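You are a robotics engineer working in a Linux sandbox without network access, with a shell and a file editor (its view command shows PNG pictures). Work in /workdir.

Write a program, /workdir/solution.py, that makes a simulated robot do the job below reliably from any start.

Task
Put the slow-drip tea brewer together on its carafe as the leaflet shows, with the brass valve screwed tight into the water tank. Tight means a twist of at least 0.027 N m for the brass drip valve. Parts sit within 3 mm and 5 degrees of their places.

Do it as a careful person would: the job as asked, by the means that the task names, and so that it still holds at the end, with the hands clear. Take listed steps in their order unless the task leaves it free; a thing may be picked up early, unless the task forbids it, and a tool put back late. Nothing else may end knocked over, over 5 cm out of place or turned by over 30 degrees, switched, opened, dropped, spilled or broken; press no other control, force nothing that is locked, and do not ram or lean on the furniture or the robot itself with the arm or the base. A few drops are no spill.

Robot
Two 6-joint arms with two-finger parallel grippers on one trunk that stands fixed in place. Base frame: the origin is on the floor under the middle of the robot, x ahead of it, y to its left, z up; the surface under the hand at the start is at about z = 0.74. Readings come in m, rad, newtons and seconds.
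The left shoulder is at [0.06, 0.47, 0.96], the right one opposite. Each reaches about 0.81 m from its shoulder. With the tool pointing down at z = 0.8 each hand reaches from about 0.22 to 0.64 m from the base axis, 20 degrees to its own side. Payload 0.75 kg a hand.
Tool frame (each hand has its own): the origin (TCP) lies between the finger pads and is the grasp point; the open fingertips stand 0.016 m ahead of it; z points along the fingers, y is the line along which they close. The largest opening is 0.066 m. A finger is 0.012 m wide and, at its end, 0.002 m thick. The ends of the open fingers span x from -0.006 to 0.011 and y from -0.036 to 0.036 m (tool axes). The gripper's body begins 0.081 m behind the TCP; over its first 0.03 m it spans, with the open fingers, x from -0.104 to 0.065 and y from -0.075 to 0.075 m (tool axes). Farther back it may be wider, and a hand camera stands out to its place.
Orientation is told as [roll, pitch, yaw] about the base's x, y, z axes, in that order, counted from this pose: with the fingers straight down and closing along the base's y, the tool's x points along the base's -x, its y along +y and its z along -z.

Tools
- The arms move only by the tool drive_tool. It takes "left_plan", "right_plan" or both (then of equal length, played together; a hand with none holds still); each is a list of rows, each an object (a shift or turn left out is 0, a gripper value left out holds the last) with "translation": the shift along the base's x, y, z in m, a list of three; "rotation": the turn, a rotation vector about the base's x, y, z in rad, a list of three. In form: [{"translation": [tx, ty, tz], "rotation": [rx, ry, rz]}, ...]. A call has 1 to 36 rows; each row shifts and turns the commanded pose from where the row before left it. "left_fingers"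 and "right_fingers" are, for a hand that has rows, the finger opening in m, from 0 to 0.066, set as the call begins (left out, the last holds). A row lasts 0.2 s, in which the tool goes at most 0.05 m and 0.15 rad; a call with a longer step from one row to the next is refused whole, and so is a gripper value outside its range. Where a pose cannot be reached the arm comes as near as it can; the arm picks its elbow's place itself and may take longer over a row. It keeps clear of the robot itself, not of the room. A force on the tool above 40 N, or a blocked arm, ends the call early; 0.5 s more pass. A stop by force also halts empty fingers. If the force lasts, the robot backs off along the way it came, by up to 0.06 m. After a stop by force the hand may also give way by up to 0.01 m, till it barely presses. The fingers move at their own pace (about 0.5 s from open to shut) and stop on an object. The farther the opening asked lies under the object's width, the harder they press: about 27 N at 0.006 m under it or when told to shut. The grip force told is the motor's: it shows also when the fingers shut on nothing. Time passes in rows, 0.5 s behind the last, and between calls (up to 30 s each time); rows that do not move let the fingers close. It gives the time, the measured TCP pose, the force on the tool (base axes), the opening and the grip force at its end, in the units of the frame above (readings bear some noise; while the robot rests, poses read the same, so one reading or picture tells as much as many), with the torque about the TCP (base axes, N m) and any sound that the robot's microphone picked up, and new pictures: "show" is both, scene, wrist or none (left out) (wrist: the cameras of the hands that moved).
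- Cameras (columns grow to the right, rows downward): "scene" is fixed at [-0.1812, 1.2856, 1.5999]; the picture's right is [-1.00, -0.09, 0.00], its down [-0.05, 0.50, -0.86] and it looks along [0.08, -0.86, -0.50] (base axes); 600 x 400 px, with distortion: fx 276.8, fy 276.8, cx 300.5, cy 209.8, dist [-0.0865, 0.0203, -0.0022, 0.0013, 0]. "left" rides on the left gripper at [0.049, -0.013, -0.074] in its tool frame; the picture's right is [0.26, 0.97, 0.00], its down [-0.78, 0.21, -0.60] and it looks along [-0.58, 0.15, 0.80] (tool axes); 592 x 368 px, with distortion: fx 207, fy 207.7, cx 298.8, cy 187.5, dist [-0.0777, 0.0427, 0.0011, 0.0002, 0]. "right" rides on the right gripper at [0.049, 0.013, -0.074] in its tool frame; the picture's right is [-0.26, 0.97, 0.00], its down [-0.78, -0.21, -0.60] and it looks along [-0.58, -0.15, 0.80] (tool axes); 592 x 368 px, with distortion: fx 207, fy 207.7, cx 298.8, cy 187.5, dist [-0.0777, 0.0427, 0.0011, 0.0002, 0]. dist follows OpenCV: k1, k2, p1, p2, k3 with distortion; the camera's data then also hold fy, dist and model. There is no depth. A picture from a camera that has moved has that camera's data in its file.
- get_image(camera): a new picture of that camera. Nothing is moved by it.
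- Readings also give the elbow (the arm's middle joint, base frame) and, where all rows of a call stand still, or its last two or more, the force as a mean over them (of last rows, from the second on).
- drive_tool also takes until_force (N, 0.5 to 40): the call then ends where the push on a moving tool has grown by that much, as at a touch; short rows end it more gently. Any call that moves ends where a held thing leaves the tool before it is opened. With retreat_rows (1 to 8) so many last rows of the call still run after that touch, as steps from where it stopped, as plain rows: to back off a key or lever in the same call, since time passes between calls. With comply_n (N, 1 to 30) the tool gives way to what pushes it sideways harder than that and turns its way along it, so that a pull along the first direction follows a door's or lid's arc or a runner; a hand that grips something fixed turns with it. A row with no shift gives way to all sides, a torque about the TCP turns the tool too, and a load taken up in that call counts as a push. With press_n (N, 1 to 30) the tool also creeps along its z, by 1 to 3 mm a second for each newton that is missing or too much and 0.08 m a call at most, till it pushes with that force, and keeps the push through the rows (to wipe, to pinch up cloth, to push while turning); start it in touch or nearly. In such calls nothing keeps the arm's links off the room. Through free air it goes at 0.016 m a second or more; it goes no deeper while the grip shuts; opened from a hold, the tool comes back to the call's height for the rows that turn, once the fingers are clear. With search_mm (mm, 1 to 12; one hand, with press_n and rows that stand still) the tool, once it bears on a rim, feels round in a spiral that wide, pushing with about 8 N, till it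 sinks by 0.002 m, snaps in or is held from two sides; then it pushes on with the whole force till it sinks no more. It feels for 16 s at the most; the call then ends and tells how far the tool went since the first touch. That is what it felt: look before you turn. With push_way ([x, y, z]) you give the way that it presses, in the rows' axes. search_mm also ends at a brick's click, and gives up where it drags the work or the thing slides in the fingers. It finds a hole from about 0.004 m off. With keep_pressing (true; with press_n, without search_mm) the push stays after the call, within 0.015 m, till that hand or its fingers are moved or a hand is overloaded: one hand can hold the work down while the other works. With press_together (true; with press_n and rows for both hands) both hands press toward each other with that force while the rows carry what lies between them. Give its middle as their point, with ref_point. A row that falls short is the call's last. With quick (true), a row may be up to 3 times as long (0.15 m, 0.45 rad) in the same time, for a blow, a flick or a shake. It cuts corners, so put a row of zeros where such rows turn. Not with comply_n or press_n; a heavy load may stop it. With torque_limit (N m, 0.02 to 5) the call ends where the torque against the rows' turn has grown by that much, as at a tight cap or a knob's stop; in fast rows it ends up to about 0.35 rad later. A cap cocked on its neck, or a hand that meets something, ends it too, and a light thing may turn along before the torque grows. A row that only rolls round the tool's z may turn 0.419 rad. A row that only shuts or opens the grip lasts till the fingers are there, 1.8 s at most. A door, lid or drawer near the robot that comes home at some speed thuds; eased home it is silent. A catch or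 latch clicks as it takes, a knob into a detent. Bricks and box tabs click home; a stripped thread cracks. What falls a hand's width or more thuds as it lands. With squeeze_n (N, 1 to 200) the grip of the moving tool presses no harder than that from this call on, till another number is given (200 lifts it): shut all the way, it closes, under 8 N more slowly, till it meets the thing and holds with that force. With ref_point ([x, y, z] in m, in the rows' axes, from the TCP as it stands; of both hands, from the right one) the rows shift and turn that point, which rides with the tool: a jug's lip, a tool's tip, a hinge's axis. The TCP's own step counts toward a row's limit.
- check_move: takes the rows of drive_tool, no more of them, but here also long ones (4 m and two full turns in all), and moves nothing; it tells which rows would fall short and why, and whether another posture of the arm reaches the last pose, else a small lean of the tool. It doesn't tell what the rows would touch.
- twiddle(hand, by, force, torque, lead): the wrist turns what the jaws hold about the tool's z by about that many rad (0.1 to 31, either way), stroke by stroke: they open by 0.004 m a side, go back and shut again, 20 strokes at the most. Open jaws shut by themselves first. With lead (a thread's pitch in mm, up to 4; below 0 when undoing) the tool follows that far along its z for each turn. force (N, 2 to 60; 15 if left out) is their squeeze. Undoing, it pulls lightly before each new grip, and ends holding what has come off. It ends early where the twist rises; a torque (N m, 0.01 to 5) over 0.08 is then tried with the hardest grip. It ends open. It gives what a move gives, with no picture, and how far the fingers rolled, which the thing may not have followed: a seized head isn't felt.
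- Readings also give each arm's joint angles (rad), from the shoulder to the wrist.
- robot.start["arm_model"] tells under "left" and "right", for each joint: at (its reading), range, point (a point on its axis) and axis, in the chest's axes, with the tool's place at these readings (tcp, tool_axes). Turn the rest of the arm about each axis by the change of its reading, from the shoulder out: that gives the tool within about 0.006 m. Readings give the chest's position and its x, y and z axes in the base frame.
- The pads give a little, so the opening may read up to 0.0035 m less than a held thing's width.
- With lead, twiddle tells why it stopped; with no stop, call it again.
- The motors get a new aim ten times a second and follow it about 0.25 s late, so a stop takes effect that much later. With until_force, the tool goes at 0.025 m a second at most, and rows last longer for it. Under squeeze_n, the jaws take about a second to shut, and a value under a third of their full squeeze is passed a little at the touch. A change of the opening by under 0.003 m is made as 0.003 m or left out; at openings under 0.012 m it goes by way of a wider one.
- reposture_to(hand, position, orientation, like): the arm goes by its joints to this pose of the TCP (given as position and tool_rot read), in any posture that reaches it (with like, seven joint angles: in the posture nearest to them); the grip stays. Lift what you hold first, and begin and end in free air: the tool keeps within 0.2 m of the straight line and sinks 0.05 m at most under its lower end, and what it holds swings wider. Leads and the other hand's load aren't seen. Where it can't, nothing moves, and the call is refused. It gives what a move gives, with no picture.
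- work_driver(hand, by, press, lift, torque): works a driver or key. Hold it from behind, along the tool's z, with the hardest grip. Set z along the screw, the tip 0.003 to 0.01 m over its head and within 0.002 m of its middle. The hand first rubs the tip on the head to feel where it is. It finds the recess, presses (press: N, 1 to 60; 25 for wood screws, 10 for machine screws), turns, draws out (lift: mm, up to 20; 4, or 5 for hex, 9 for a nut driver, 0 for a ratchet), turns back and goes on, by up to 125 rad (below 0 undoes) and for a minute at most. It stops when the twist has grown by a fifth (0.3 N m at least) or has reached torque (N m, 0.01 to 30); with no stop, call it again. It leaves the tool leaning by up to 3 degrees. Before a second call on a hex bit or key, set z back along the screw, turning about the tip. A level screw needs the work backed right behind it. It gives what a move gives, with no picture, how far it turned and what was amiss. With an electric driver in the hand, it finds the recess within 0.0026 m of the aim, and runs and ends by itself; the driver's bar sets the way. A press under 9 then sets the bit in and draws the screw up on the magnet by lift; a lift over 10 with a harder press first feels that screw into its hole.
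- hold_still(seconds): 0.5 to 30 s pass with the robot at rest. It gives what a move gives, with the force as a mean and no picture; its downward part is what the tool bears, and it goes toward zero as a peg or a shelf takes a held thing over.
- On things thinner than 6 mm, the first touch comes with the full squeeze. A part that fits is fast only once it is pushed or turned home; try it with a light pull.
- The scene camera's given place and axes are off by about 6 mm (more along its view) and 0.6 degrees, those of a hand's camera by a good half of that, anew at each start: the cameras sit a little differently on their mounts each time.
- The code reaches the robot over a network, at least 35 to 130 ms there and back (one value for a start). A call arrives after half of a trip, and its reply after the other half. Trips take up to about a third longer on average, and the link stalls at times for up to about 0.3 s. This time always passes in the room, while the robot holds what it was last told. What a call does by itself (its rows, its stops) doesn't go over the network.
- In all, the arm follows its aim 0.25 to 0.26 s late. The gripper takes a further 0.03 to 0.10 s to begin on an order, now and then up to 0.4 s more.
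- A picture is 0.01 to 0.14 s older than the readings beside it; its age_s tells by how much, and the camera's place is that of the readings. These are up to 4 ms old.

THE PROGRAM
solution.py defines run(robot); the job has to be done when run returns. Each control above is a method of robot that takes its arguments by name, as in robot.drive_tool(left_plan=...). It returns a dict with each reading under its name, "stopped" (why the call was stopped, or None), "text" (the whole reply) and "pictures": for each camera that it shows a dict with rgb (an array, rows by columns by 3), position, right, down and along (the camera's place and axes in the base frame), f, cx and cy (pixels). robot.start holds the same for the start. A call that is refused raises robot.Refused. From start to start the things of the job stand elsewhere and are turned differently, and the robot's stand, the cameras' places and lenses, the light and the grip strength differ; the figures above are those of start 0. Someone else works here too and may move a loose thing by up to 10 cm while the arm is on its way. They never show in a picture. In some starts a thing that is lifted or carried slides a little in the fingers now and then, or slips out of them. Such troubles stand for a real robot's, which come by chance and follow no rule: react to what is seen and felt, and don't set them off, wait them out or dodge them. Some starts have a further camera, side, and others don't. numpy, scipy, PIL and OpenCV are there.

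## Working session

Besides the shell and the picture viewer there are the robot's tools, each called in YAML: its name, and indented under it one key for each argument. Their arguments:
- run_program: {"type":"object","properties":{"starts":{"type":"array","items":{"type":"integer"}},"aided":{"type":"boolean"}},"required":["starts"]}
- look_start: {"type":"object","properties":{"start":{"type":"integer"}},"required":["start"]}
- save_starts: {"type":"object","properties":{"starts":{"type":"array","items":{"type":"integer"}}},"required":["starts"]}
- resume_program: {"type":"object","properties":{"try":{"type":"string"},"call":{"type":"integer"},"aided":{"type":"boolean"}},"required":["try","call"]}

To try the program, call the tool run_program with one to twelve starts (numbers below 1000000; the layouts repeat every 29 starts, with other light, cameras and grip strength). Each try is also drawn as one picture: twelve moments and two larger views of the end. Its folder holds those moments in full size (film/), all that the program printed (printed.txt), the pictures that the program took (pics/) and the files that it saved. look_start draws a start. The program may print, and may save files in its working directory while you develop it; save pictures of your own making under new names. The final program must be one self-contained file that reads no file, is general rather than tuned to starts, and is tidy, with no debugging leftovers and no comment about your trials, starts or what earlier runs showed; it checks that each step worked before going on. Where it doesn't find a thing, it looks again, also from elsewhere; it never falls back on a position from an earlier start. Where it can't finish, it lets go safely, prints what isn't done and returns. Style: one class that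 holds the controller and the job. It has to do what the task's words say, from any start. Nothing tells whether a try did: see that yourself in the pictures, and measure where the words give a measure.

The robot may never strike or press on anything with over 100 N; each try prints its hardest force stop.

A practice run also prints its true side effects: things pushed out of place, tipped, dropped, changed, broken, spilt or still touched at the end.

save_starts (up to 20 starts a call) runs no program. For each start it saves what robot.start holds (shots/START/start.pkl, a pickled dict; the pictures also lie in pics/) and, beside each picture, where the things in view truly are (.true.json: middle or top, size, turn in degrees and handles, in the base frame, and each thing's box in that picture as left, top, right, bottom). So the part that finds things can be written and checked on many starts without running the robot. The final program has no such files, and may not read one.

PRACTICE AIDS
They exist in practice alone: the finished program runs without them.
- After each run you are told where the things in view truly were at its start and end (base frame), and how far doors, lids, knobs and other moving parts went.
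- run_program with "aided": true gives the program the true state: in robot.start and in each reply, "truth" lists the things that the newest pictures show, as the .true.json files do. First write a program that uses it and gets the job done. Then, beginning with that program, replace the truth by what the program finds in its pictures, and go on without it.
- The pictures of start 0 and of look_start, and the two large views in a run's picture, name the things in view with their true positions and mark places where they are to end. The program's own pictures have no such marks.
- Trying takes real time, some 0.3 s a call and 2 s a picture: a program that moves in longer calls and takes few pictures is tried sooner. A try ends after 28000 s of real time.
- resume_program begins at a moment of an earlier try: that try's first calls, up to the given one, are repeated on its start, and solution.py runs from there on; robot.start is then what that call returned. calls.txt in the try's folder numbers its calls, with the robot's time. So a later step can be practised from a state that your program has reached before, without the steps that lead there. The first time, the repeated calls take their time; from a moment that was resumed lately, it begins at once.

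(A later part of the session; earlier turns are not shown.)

run_program:
  starts: [2036,2037,2038,2039,2040,2041,2042,2043,2044,2045,2046,2047]
  aided: false

```text
start 2036: the program ran to its end; ended at 592 s after 402 calls; force stops 0; side effects: none; picture: runs/065_start2036/film.png
truly, at the start (base frame, m): glass carafe middle [0.571, 0.313, 0.784], turned -36.0 degrees; black collar middle [0.405, 0.031, 0.753], turned -130.0 degrees; short glass chamber middle [0.597, 0.085, 0.769], turned 103.0 degrees; steel flower basket middle [0.347, 0.166, 0.763], turned 27.0 degrees; copper shower plate middle [0.544, -0.095, 0.75], turned 159.0 degrees; blue-striped water tank middle [0.497, 0.056, 0.775], turned 166.0 degrees; bamboo lid middle [0.417, 0.321, 0.749], turned 74.0 degrees; brass drip valve middle [0.309, 0.377, 0.803], turned -98.0 degrees; bamboo valve holder middle [0.309, 0.377, 0.751], turned -98.0 degrees
truly, at the end (base frame, m): glass carafe middle [0.554, 0.34, 0.784], turned -36.0 degrees; black collar middle [0.541, 0.35, 0.831], turned -147.0 degrees; short glass chamber middle [0.542, 0.35, 0.861], turned 123.0 degrees; steel flower basket middle [0.541, 0.349, 0.881], turned 54.0 degrees; copper shower plate middle [0.541, 0.349, 0.907], turned -162.0 degrees; blue-striped water tank middle [0.541, 0.349, 0.943], turned 22.0 degrees; bamboo lid middle [0.542, 0.349, 0.98], turned 83.0 degrees; brass drip valve middle [0.541, 0.349, 0.963], turned 96.0 degrees; bamboo valve holder middle [0.309, 0.377, 0.751], turned -98.0 degrees
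there is no clear way for the left hand; trying again
The brewer is put together and its valve is tight.

start 2037: the program ran to its end; ended at 581 s after 393 calls; force stops 0; side effects: none; picture: runs/065_start2037/film.png
truly, at the start (base frame, m): glass carafe middle [0.451, 0.217, 0.784], turned 109.0 degrees; black collar middle [0.406, 0.044, 0.753], turned 19.0 degrees; short glass chamber middle [0.475, -0.083, 0.769], turned 138.0 degrees; steel flower basket middle [0.66, 0.272, 0.763], turned 158.0 degrees; copper shower plate middle [0.445, -0.223, 0.75], turned -130.0 degrees; blue-striped water tank middle [0.647, -0.054, 0.775], turned -154.0 degrees; bamboo lid middle [0.371, 0.405, 0.749], turned -71.0 degrees; brass drip valve middle [0.558, 0.457, 0.803], turned -119.0 degrees; bamboo valve holder middle [0.558, 0.457, 0.751], turned -119.0 degrees
truly, at the end (base frame, m): glass carafe middle [0.364, 0.104, 0.784], turned 92.0 degrees; black collar middle [0.364, 0.088, 0.831], turned -92.0 degrees; short glass chamber middle [0.365, 0.088, 0.861], turned 149.0 degrees; steel flower basket middle [0.365, 0.089, 0.881], turned 114.0 degrees; copper shower plate middle [0.365, 0.088, 0.907], turned -81.0 degrees; blue-striped water tank middle [0.365, 0.088, 0.943], turned 79.0 degrees; bamboo lid middle [0.365, 0.088, 0.98], turned -111.0 degrees; brass drip valve middle [0.365, 0.088, 0.963], turned 39.0 degrees; bamboo valve holder middle [0.558, 0.457, 0.751], turned -119.0 degrees
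The brewer is put together and its valve is tight.

start 2038: the program ran to its end; ended at 705 s after 453 calls; force stops 0; side effects: none; picture: runs/065_start2038/film.png
truly, at the start (base frame, m): glass carafe middle [0.731, 0.293, 0.784], turned 6.0 degrees; black collar middle [0.466, 0.149, 0.753], turned -111.0 degrees; short glass chamber middle [0.471, -0.179, 0.769], turned -85.0 degrees; steel flower basket middle [0.44, 0.029, 0.763], turned -8.0 degrees; copper shower plate middle [0.407, -0.052, 0.75], turned -7.0 degrees; blue-striped water tank middle [0.581, -0.343, 0.775], turned 119.0 degrees; bamboo lid middle [0.519, 0.256, 0.749], turned -44.0 degrees; brass drip valve middle [0.586, 0.382, 0.803], turned -83.0 degrees; bamboo valve holder middle [0.586, 0.382, 0.751], turned -83.0 degrees
truly, at the end (base frame, m): glass carafe middle [0.477, 0.293, 0.784], turned -35.0 degrees; black collar middle [0.463, 0.303, 0.831], turned 133.0 degrees; short glass chamber middle [0.464, 0.303, 0.861], turned -86.0 degrees; steel flower basket middle [0.463, 0.303, 0.881], turned 35.0 degrees; copper shower plate middle [0.464, 0.302, 0.907], turned 25.0 degrees; blue-striped water tank middle [0.464, 0.302, 0.943], turned 102.0 degrees; bamboo lid middle [0.464, 0.303, 0.98], turned 180.0 degrees; brass drip valve middle [0.464, 0.302, 0.963], turned -155.0 degrees
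the collar is not where it was; trying again
The brewer is put together and its valve is tight.

start 2039: the program ran to its end; ended at 533 s after 356 calls; force stops 0; side effects: none; picture: runs/065_start2039/film.png
truly, at the start (base frame, m): glass carafe middle [0.319, -0.106, 0.784], turned -101.0 degrees; black collar middle [0.48, 0.226, 0.753], turned -6.0 degrees; short glass chamber middle [0.504, -0.258, 0.769], turned -136.0 degrees; steel flower basket middle [0.366, 0.106, 0.763], turned -76.0 degrees; copper shower plate middle [0.521, 0.08, 0.75], turned -96.0 degrees; blue-striped water tank middle [0.453, -0.028, 0.775], turned -6.0 degrees; bamboo lid middle [0.63, 0.115, 0.749], turned -166.0 degrees; brass drip valve middle [0.524, 0.311, 0.803], turned -122.0 degrees; bamboo valve holder middle [0.524, 0.311, 0.751], turned -122.0 degrees
truly, at the end (base frame, m): glass carafe middle [0.313, 0.095, 0.784], turned -91.0 degrees; black collar middle [0.313, 0.111, 0.831], turned 59.0 degrees; short glass chamber middle [0.313, 0.111, 0.861], turned -96.0 degrees; steel flower basket middle [0.313, 0.111, 0.881], turned -79.0 degrees; copper shower plate middle [0.313, 0.111, 0.907], turned -120.0 degrees; blue-striped water tank middle [0.313, 0.111, 0.943], turned -52.0 degrees; bamboo lid middle [0.313, 0.111, 0.98], turned 172.0 degrees; brass drip valve middle [0.313, 0.111, 0.963], turned 159.0 degrees
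The brewer is put together and its valve is tight.

start 2040: the program ran to its end; ended at 486 s after 334 calls; force stops 0; side effects: none; picture: runs/065_start2040/film.png
truly, at the start (base frame, m): glass carafe middle [0.57, 0.119, 0.784], turned -64.0 degrees; black collar middle [0.338, 0.198, 0.753], turned -63.0 degrees; short glass chamber middle [0.354, -0.075, 0.769], turned -107.0 degrees; steel flower basket middle [0.549, -0.027, 0.763], turned 110.0 degrees; copper shower plate middle [0.308, -0.175, 0.75], turned 3.0 degrees; blue-striped water tank middle [0.365, 0.04, 0.775], turned 28.0 degrees; bamboo lid middle [0.537, 0.378, 0.749], turned 70.0 degrees; brass drip valve middle [0.44, 0.32, 0.803], turned -53.0 degrees; bamboo valve holder middle [0.44, 0.32, 0.751], turned -53.0 degrees
truly, at the end (base frame, m): glass carafe middle [0.38, 0.153, 0.784], turned -74.0 degrees; black collar middle [0.376, 0.168, 0.831], turned -62.0 degrees; short glass chamber middle [0.376, 0.168, 0.861], turned -80.0 degrees; steel flower basket middle [0.375, 0.168, 0.881], turned 84.0 degrees; copper shower plate middle [0.375, 0.168, 0.907], turned 26.0 degrees; blue-striped water tank middle [0.375, 0.168, 0.943], turned 44.0 degrees; bamboo lid middle [0.375, 0.169, 0.98], turned 37.0 degrees; brass drip valve middle [0.375, 0.168, 0.963], turned -108.0 degrees; bamboo valve holder middle [0.44, 0.32, 0.751], turned -53.0 degrees
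The brewer is put together and its valve is tight.

start 2041: the program ran to its end; ended at 556 s after 351 calls; force stops 0; side effects: none; picture: runs/065_start2041/film.png
truly, at the start (base frame, m): glass carafe middle [0.563, 0.041, 0.784], turned -33.0 degrees; black collar middle [0.548, 0.19, 0.753], turned 8.0 degrees; short glass chamber middle [0.453, -0.156, 0.769], turned -109.0 degrees; steel flower basket middle [0.429, 0.13, 0.763], turned 84.0 degrees; copper shower plate middle [0.457, -0.27, 0.75], turned -158.0 degrees; blue-striped water tank middle [0.566, -0.238, 0.775], turned 28.0 degrees; bamboo lid middle [0.401, -0.033, 0.749], turned 145.0 degrees; brass drip valve middle [0.526, 0.327, 0.803], turned -82.0 degrees; bamboo valve holder middle [0.526, 0.327, 0.751], turned -82.0 degrees
truly, at the end (base frame, m): glass carafe middle [0.319, 0.037, 0.784], turned -47.0 degrees; black collar middle [0.308, 0.048, 0.831], turned -22.0 degrees; short glass chamber middle [0.308, 0.048, 0.861], turned -84.0 degrees; steel flower basket middle [0.307, 0.048, 0.881], turned 15.0 degrees; copper shower plate middle [0.307, 0.048, 0.907], turned -121.0 degrees; blue-striped water tank middle [0.307, 0.049, 0.943], turned 29.0 degrees; bamboo lid middle [0.307, 0.049, 0.98], turned 123.0 degrees; brass drip valve middle [0.307, 0.049, 0.963], turned -165.0 degrees
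the carafe has slipped out of the fingers; trying again
the lid is not where it was; trying again
The brewer is put together and its valve is tight.

start 2042: the program ran to its end; ended at 608 s after 414 calls; force stops 0; side effects: none; picture: runs/065_start2042/film.png
truly, at the start (base frame, m): glass carafe middle [0.455, 0.165, 0.784], turned -73.0 degrees; black collar middle [0.335, 0.16, 0.753], turned -21.0 degrees; short glass chamber middle [0.474, -0.332, 0.769], turned 111.0 degrees; steel flower basket middle [0.613, 0.101, 0.763], turned -140.0 degrees; copper shower plate middle [0.524, -0.116, 0.75], turned -176.0 degrees; blue-striped water tank middle [0.352, -0.204, 0.775], turned 82.0 degrees; bamboo lid middle [0.342, -0.039, 0.749], turned -36.0 degrees; brass drip valve middle [0.573, 0.224, 0.803], turned -128.0 degrees
truly, at the end (base frame, m): glass carafe middle [0.357, 0.071, 0.784], turned -89.0 degrees; black collar middle [0.357, 0.086, 0.831], turned -45.0 degrees; short glass chamber middle [0.358, 0.086, 0.861], turned -169.0 degrees; steel flower basket middle [0.357, 0.086, 0.881], turned -153.0 degrees; copper shower plate middle [0.357, 0.087, 0.907], turned -158.0 degrees; blue-striped water tank middle [0.357, 0.086, 0.943], turned -26.0 degrees; bamboo lid middle [0.357, 0.086, 0.98], turned -81.0 degrees; brass drip valve middle [0.357, 0.086, 0.963], turned 37.0 degrees
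the chamber is not where it was; trying again
the chamber has slipped out of the fingers; trying again
The brewer is put together and its valve is tight.

start 2043: the program ran to its end; ended at 519 s after 327 calls; force stops 0; side effects: none; picture: runs/065_start2043/film.png
truly, at the start (base frame, m): glass carafe middle [0.329, 0.177, 0.784], turned 0.0 degrees; black collar middle [0.612, 0.243, 0.753], turned 21.0 degrees; short glass chamber middle [0.618, 0.104, 0.769], turned -87.0 degrees; steel flower basket middle [0.296, 0.375, 0.763], turned 79.0 degrees; copper shower plate middle [0.338, -0.234, 0.75], turned -143.0 degrees; blue-striped water tank middle [0.501, 0.106, 0.775], turned -127.0 degrees; bamboo lid middle [0.579, 0.431, 0.749], turned 155.0 degrees; brass drip valve middle [0.379, 0.391, 0.803], turned -104.0 degrees; bamboo valve holder middle [0.379, 0.391, 0.751], turned -104.0 degrees; leaflet middle [0.773, 0.102, 0.873], turned -87.0 degrees
truly, at the end (base frame, m): glass carafe middle [0.291, 0.084, 0.784], turned -11.0 degrees; black collar middle [0.275, 0.087, 0.831], turned -10.0 degrees; short glass chamber middle [0.275, 0.087, 0.861], turned -116.0 degrees; steel flower basket middle [0.274, 0.087, 0.881], turned 39.0 degrees; copper shower plate middle [0.275, 0.087, 0.907], turned -160.0 degrees; blue-striped water tank middle [0.275, 0.087, 0.943], turned 174.0 degrees; bamboo lid middle [0.275, 0.088, 0.98], turned 95.0 degrees; brass drip valve middle [0.275, 0.087, 0.963], turned 158.0 degrees; bamboo valve holder middle [0.378, 0.391, 0.751], turned -104.0 degrees
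The brewer is put together and its valve is tight.

start 2044: the program ran to its end; ended at 695 s after 440 calls; force stops 0; side effects: none; picture: runs/065_start2044/film.png
truly, at the start (base frame, m): glass carafe middle [0.321, 0.002, 0.784], turned -165.0 degrees; black collar middle [0.42, -0.124, 0.753], turned -37.0 degrees; short glass chamber middle [0.31, -0.349, 0.769], turned 34.0 degrees; steel flower basket middle [0.466, 0.367, 0.763], turned -145.0 degrees; copper shower plate middle [0.566, -0.098, 0.75], turned -88.0 degrees; blue-striped water tank middle [0.46, -0.312, 0.775], turned 95.0 degrees; bamboo lid middle [0.45, 0.238, 0.749], turned 166.0 degrees; brass drip valve middle [0.321, 0.173, 0.803], turned -87.0 degrees; bamboo valve holder middle [0.321, 0.173, 0.751], turned -87.0 degrees
truly, at the end (base frame, m): glass carafe middle [0.426, 0.232, 0.784], turned -138.0 degrees; black collar middle [0.439, 0.242, 0.831], turned 15.0 degrees; steel flower basket middle [0.437, 0.244, 0.881], turned 97.0 degrees; copper shower plate middle [0.437, 0.244, 0.907], turned -68.0 degrees; blue-striped water tank middle [0.438, 0.244, 0.943], turned 72.0 degrees; bamboo lid middle [0.438, 0.244, 0.98], turned 167.0 degrees; brass drip valve middle [0.438, 0.244, 0.963], turned -60.0 degrees
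The brewer is put together and its valve is tight.

start 2045: the program ran to its end; ended at 457 s after 283 calls; force stops 0; side effects: none; picture: runs/065_start2045/film.png
truly, at the start (base frame, m): glass carafe middle [0.386, 0.132, 0.784], turned -30.0 degrees; black collar middle [0.316, 0.434, 0.753], turned -111.0 degrees; short glass chamber middle [0.521, 0.189, 0.769], turned 71.0 degrees; steel flower basket middle [0.543, 0.503, 0.763], turned 124.0 degrees; copper shower plate middle [0.341, -0.123, 0.75], turned 98.0 degrees; blue-striped water tank middle [0.438, -0.085, 0.775], turned 109.0 degrees; bamboo lid middle [0.547, 0.0, 0.749], turned 2.0 degrees; brass drip valve middle [0.413, 0.317, 0.803], turned -68.0 degrees; bamboo valve holder middle [0.413, 0.317, 0.751], turned -68.0 degrees; leaflet middle [0.755, 0.062, 0.873], turned -91.0 degrees
truly, at the end (base frame, m): glass carafe middle [0.386, 0.132, 0.784], turned -30.0 degrees; black collar middle [0.372, 0.141, 0.831], turned -151.0 degrees; short glass chamber middle [0.372, 0.141, 0.861], turned 35.0 degrees; steel flower basket middle [0.372, 0.141, 0.881], turned 68.0 degrees; copper shower plate middle [0.372, 0.141, 0.907], turned 105.0 degrees; blue-striped water tank middle [0.373, 0.141, 0.943], turned 25.0 degrees; bamboo lid middle [0.373, 0.141, 0.98], turned 33.0 degrees; brass drip valve middle [0.373, 0.141, 0.963], turned 174.0 degrees; bamboo valve holder middle [0.413, 0.317, 0.751], turned -68.0 degrees
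The brewer is put together and its valve is tight.

start 2046: the program ran to its end; ended at 640 s after 418 calls; force stops 0; side effects: none; picture: runs/065_start2046/film.png
truly, at the start (base frame, m): glass carafe middle [0.664, 0.188, 0.784], turned -170.0 degrees; black collar middle [0.428, 0.12, 0.753], turned -174.0 degrees; short glass chamber middle [0.417, -0.141, 0.769], turned -107.0 degrees; steel flower basket middle [0.625, -0.101, 0.763], turned -120.0 degrees; copper shower plate middle [0.506, -0.273, 0.75], turned 64.0 degrees; blue-striped water tank middle [0.697, -0.192, 0.775], turned 7.0 degrees; bamboo lid middle [0.566, 0.318, 0.749], turned 172.0 degrees; brass drip valve middle [0.514, 0.178, 0.803], turned -66.0 degrees; bamboo valve holder middle [0.514, 0.178, 0.751], turned -66.0 degrees
truly, at the end (base frame, m): glass carafe middle [0.445, 0.308, 0.784], turned 157.0 degrees; black collar middle [0.46, 0.302, 0.831], turned -100.0 degrees; short glass chamber middle [0.461, 0.303, 0.861], turned -97.0 degrees; steel flower basket middle [0.461, 0.303, 0.881], turned -90.0 degrees; copper shower plate middle [0.46, 0.303, 0.907], turned 86.0 degrees; blue-striped water tank middle [0.46, 0.303, 0.943], turned -121.0 degrees; bamboo lid middle [0.46, 0.303, 0.98], turned 149.0 degrees; brass drip valve middle [0.46, 0.303, 0.963], turned 150.0 degrees; pink-capped rose tube middle [0.284, 0.881, 0.798], turned 20.0 degrees
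The brewer is put together and its valve is tight.

start 2047: the program ran to its end; ended at 550 s after 359 calls; force stops 0; side effects: none; picture: runs/065_start2047/film.png
truly, at the start (base frame, m): glass carafe middle [0.484, 0.096, 0.784], turned -83.0 degrees; black collar middle [0.333, -0.091, 0.753], turned 117.0 degrees; short glass chamber middle [0.331, 0.19, 0.769], turned 56.0 degrees; steel flower basket middle [0.659, 0.101, 0.763], turned 145.0 degrees; copper shower plate middle [0.448, -0.027, 0.75], turned -37.0 degrees; blue-striped water tank middle [0.366, -0.221, 0.775], turned -45.0 degrees; bamboo lid middle [0.658, 0.196, 0.749], turned 167.0 degrees; brass drip valve middle [0.45, 0.326, 0.803], turned -105.0 degrees; bamboo valve holder middle [0.45, 0.326, 0.751], turned -105.0 degrees
truly, at the end (base frame, m): glass carafe middle [0.32, 0.045, 0.784], turned -102.0 degrees; black collar middle [0.323, 0.061, 0.831], turned 123.0 degrees; short glass chamber middle [0.324, 0.06, 0.861], turned 88.0 degrees; steel flower basket middle [0.324, 0.06, 0.881], turned 139.0 degrees; copper shower plate middle [0.323, 0.061, 0.907], turned -71.0 degrees; blue-striped water tank middle [0.324, 0.061, 0.943], turned -29.0 degrees; bamboo lid middle [0.325, 0.061, 0.98], turned 129.0 degrees; brass drip valve middle [0.324, 0.061, 0.963], turned -179.0 degrees; bamboo valve holder middle [0.45, 0.327, 0.751], turned -105.0 degrees
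the carafe has slipped out of the fingers; trying again
The brewer is put together and its valve is tight.
```

View /workdir/runs/065_start2044/film.png

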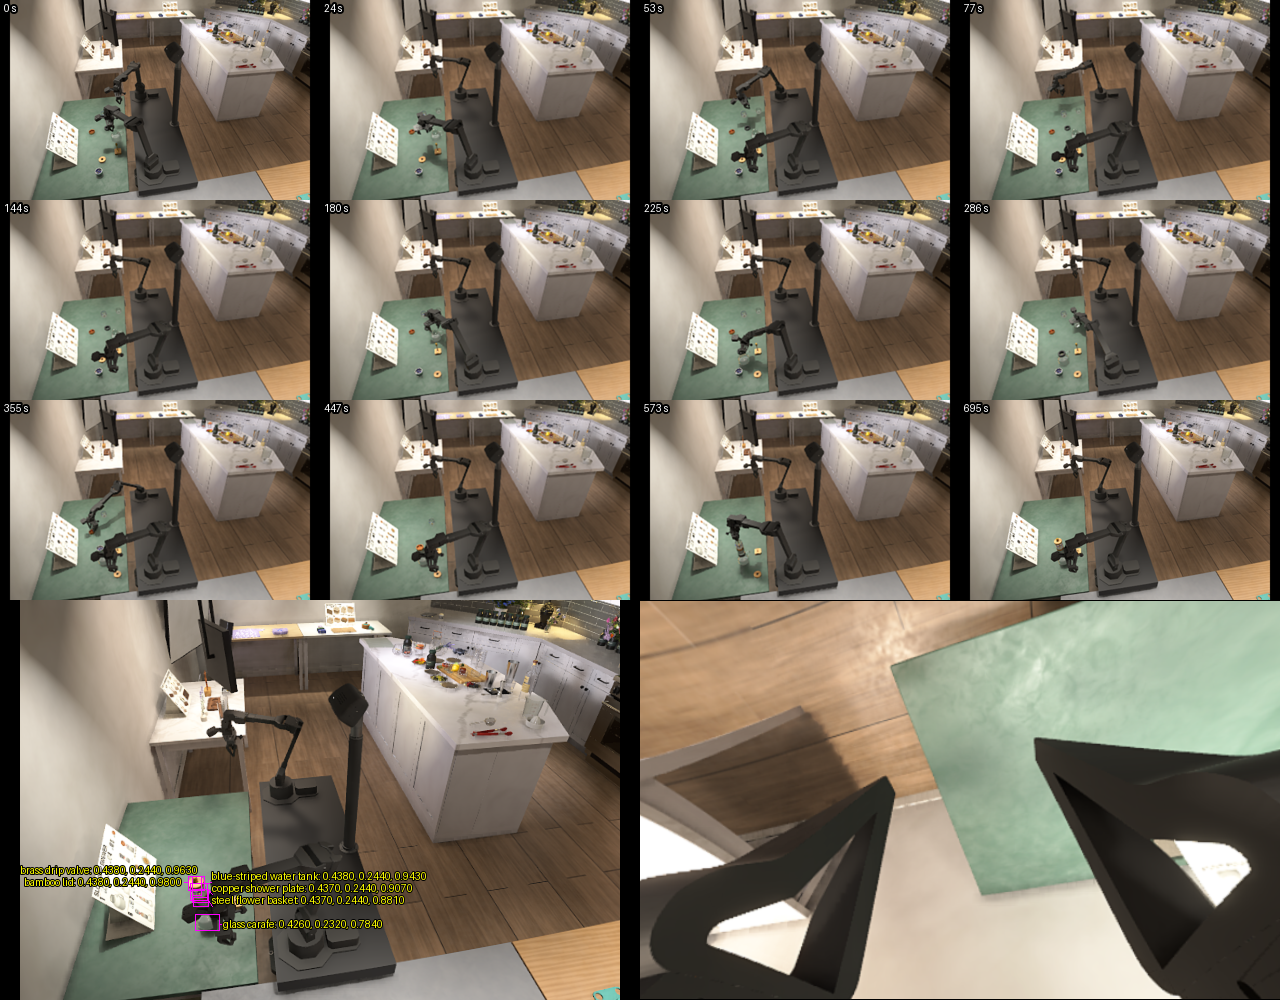

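```bash
cd /workdir; cmp solution.py runs/065_start2047/solution.py && cmp solution.py runs/060_start2024/solution.py && echo "same as tested"; grep -nE "open\(|pickle|truth|np\.load|imread|imwrite|\bstart [0-9]|trial|debug|TODO" solution.py; grep -nE "^(class|import|from) " solution.py; grep -n "print(" solution.py; echo; grep -H "trying again\|Stopped" runs/060_*/printed.txt runs/065_*/printed.txt | sed 's/runs.//; s/.printed.txt//'; ls runs/065_start2044/pics | tail -8
```

```text
same as tested
591:        spans in the search and by about doubts in truth."""
615:        trials = lattice(*[np.arange(-n, n + 1) * span / max(n, 1) for n, span in zip(counts, spans)])
621:                                 for some in np.array_split(trials, len(trials) // 500 + 1)])
624:            x = 0 * spans if first else trials[scores.argmax()]
625:            scores[norm((trials - x) * pace, axis=1) < 2.5] = -np.inf
6:from collections import Counter
7:from types import SimpleNamespace
9:import cv2
10:import numpy as np
11:from numpy.linalg import norm
12:from scipy.optimize import least_squares, linear_sum_assignment
13:from scipy.spatial.transform import Rotation
258:class Mishap(Exception):
262:class Trouble(Exception):
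266:class Brewer:
1539:                print(f"{mishap}; trying again")
1549:            print(f"The hands are not clear: {error}")
1551:        print(f"Stopped: {why}. Not done: {', '.join(left + ['tightening the valve'] * (not self.tight))}.")
1558:        print("The brewer is put together and its valve is tight.")

060_start2026:the right hand is stopped on its way; trying again
060_start2028:the carafe is not where it was set down; trying again
060_start2029:the carafe has slipped out of the fingers; trying again
060_start2030:the chamber has slipped out of the fingers; trying again
060_start2030:the valve has slipped out of the fingers; trying again
060_start2031:the carafe has slipped out of the fingers; trying again
060_start2033:the carafe has slipped out of the fingers; trying again
060_start2034:the chamber has slipped out of the fingers; trying again
065_start2036:there is no clear way for the left hand; trying again
065_start2038:the collar is not where it was; trying again
065_start2041:the carafe has slipped out of the fingers; trying again
065_start2041:the lid is not where it was; trying again
065_start2042:the chamber is not where it was; trying again
065_start2042:the chamber has slipped out of the fingers; trying again
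065_start2047:the carafe has slipped out of the fingers; trying again
466_left.json
466_left.png
473_left.json
473_left.png
477_left.json
477_left.png
482_left.json
482_left.png
```

View /workdir/runs/065_start2044/film/10_573s.png

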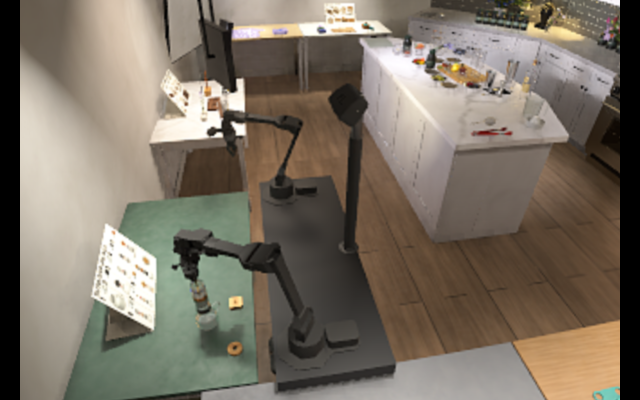

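View /workdir/runs/065_start2044/pics/482_left.png

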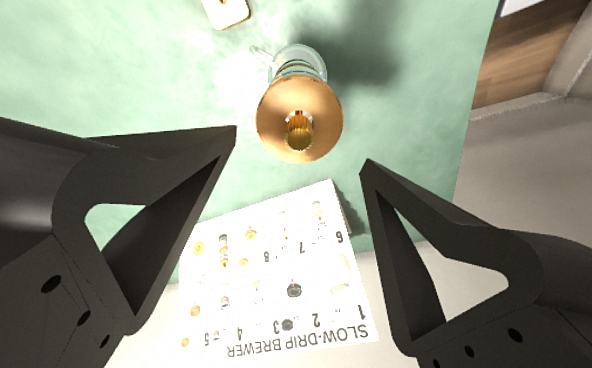

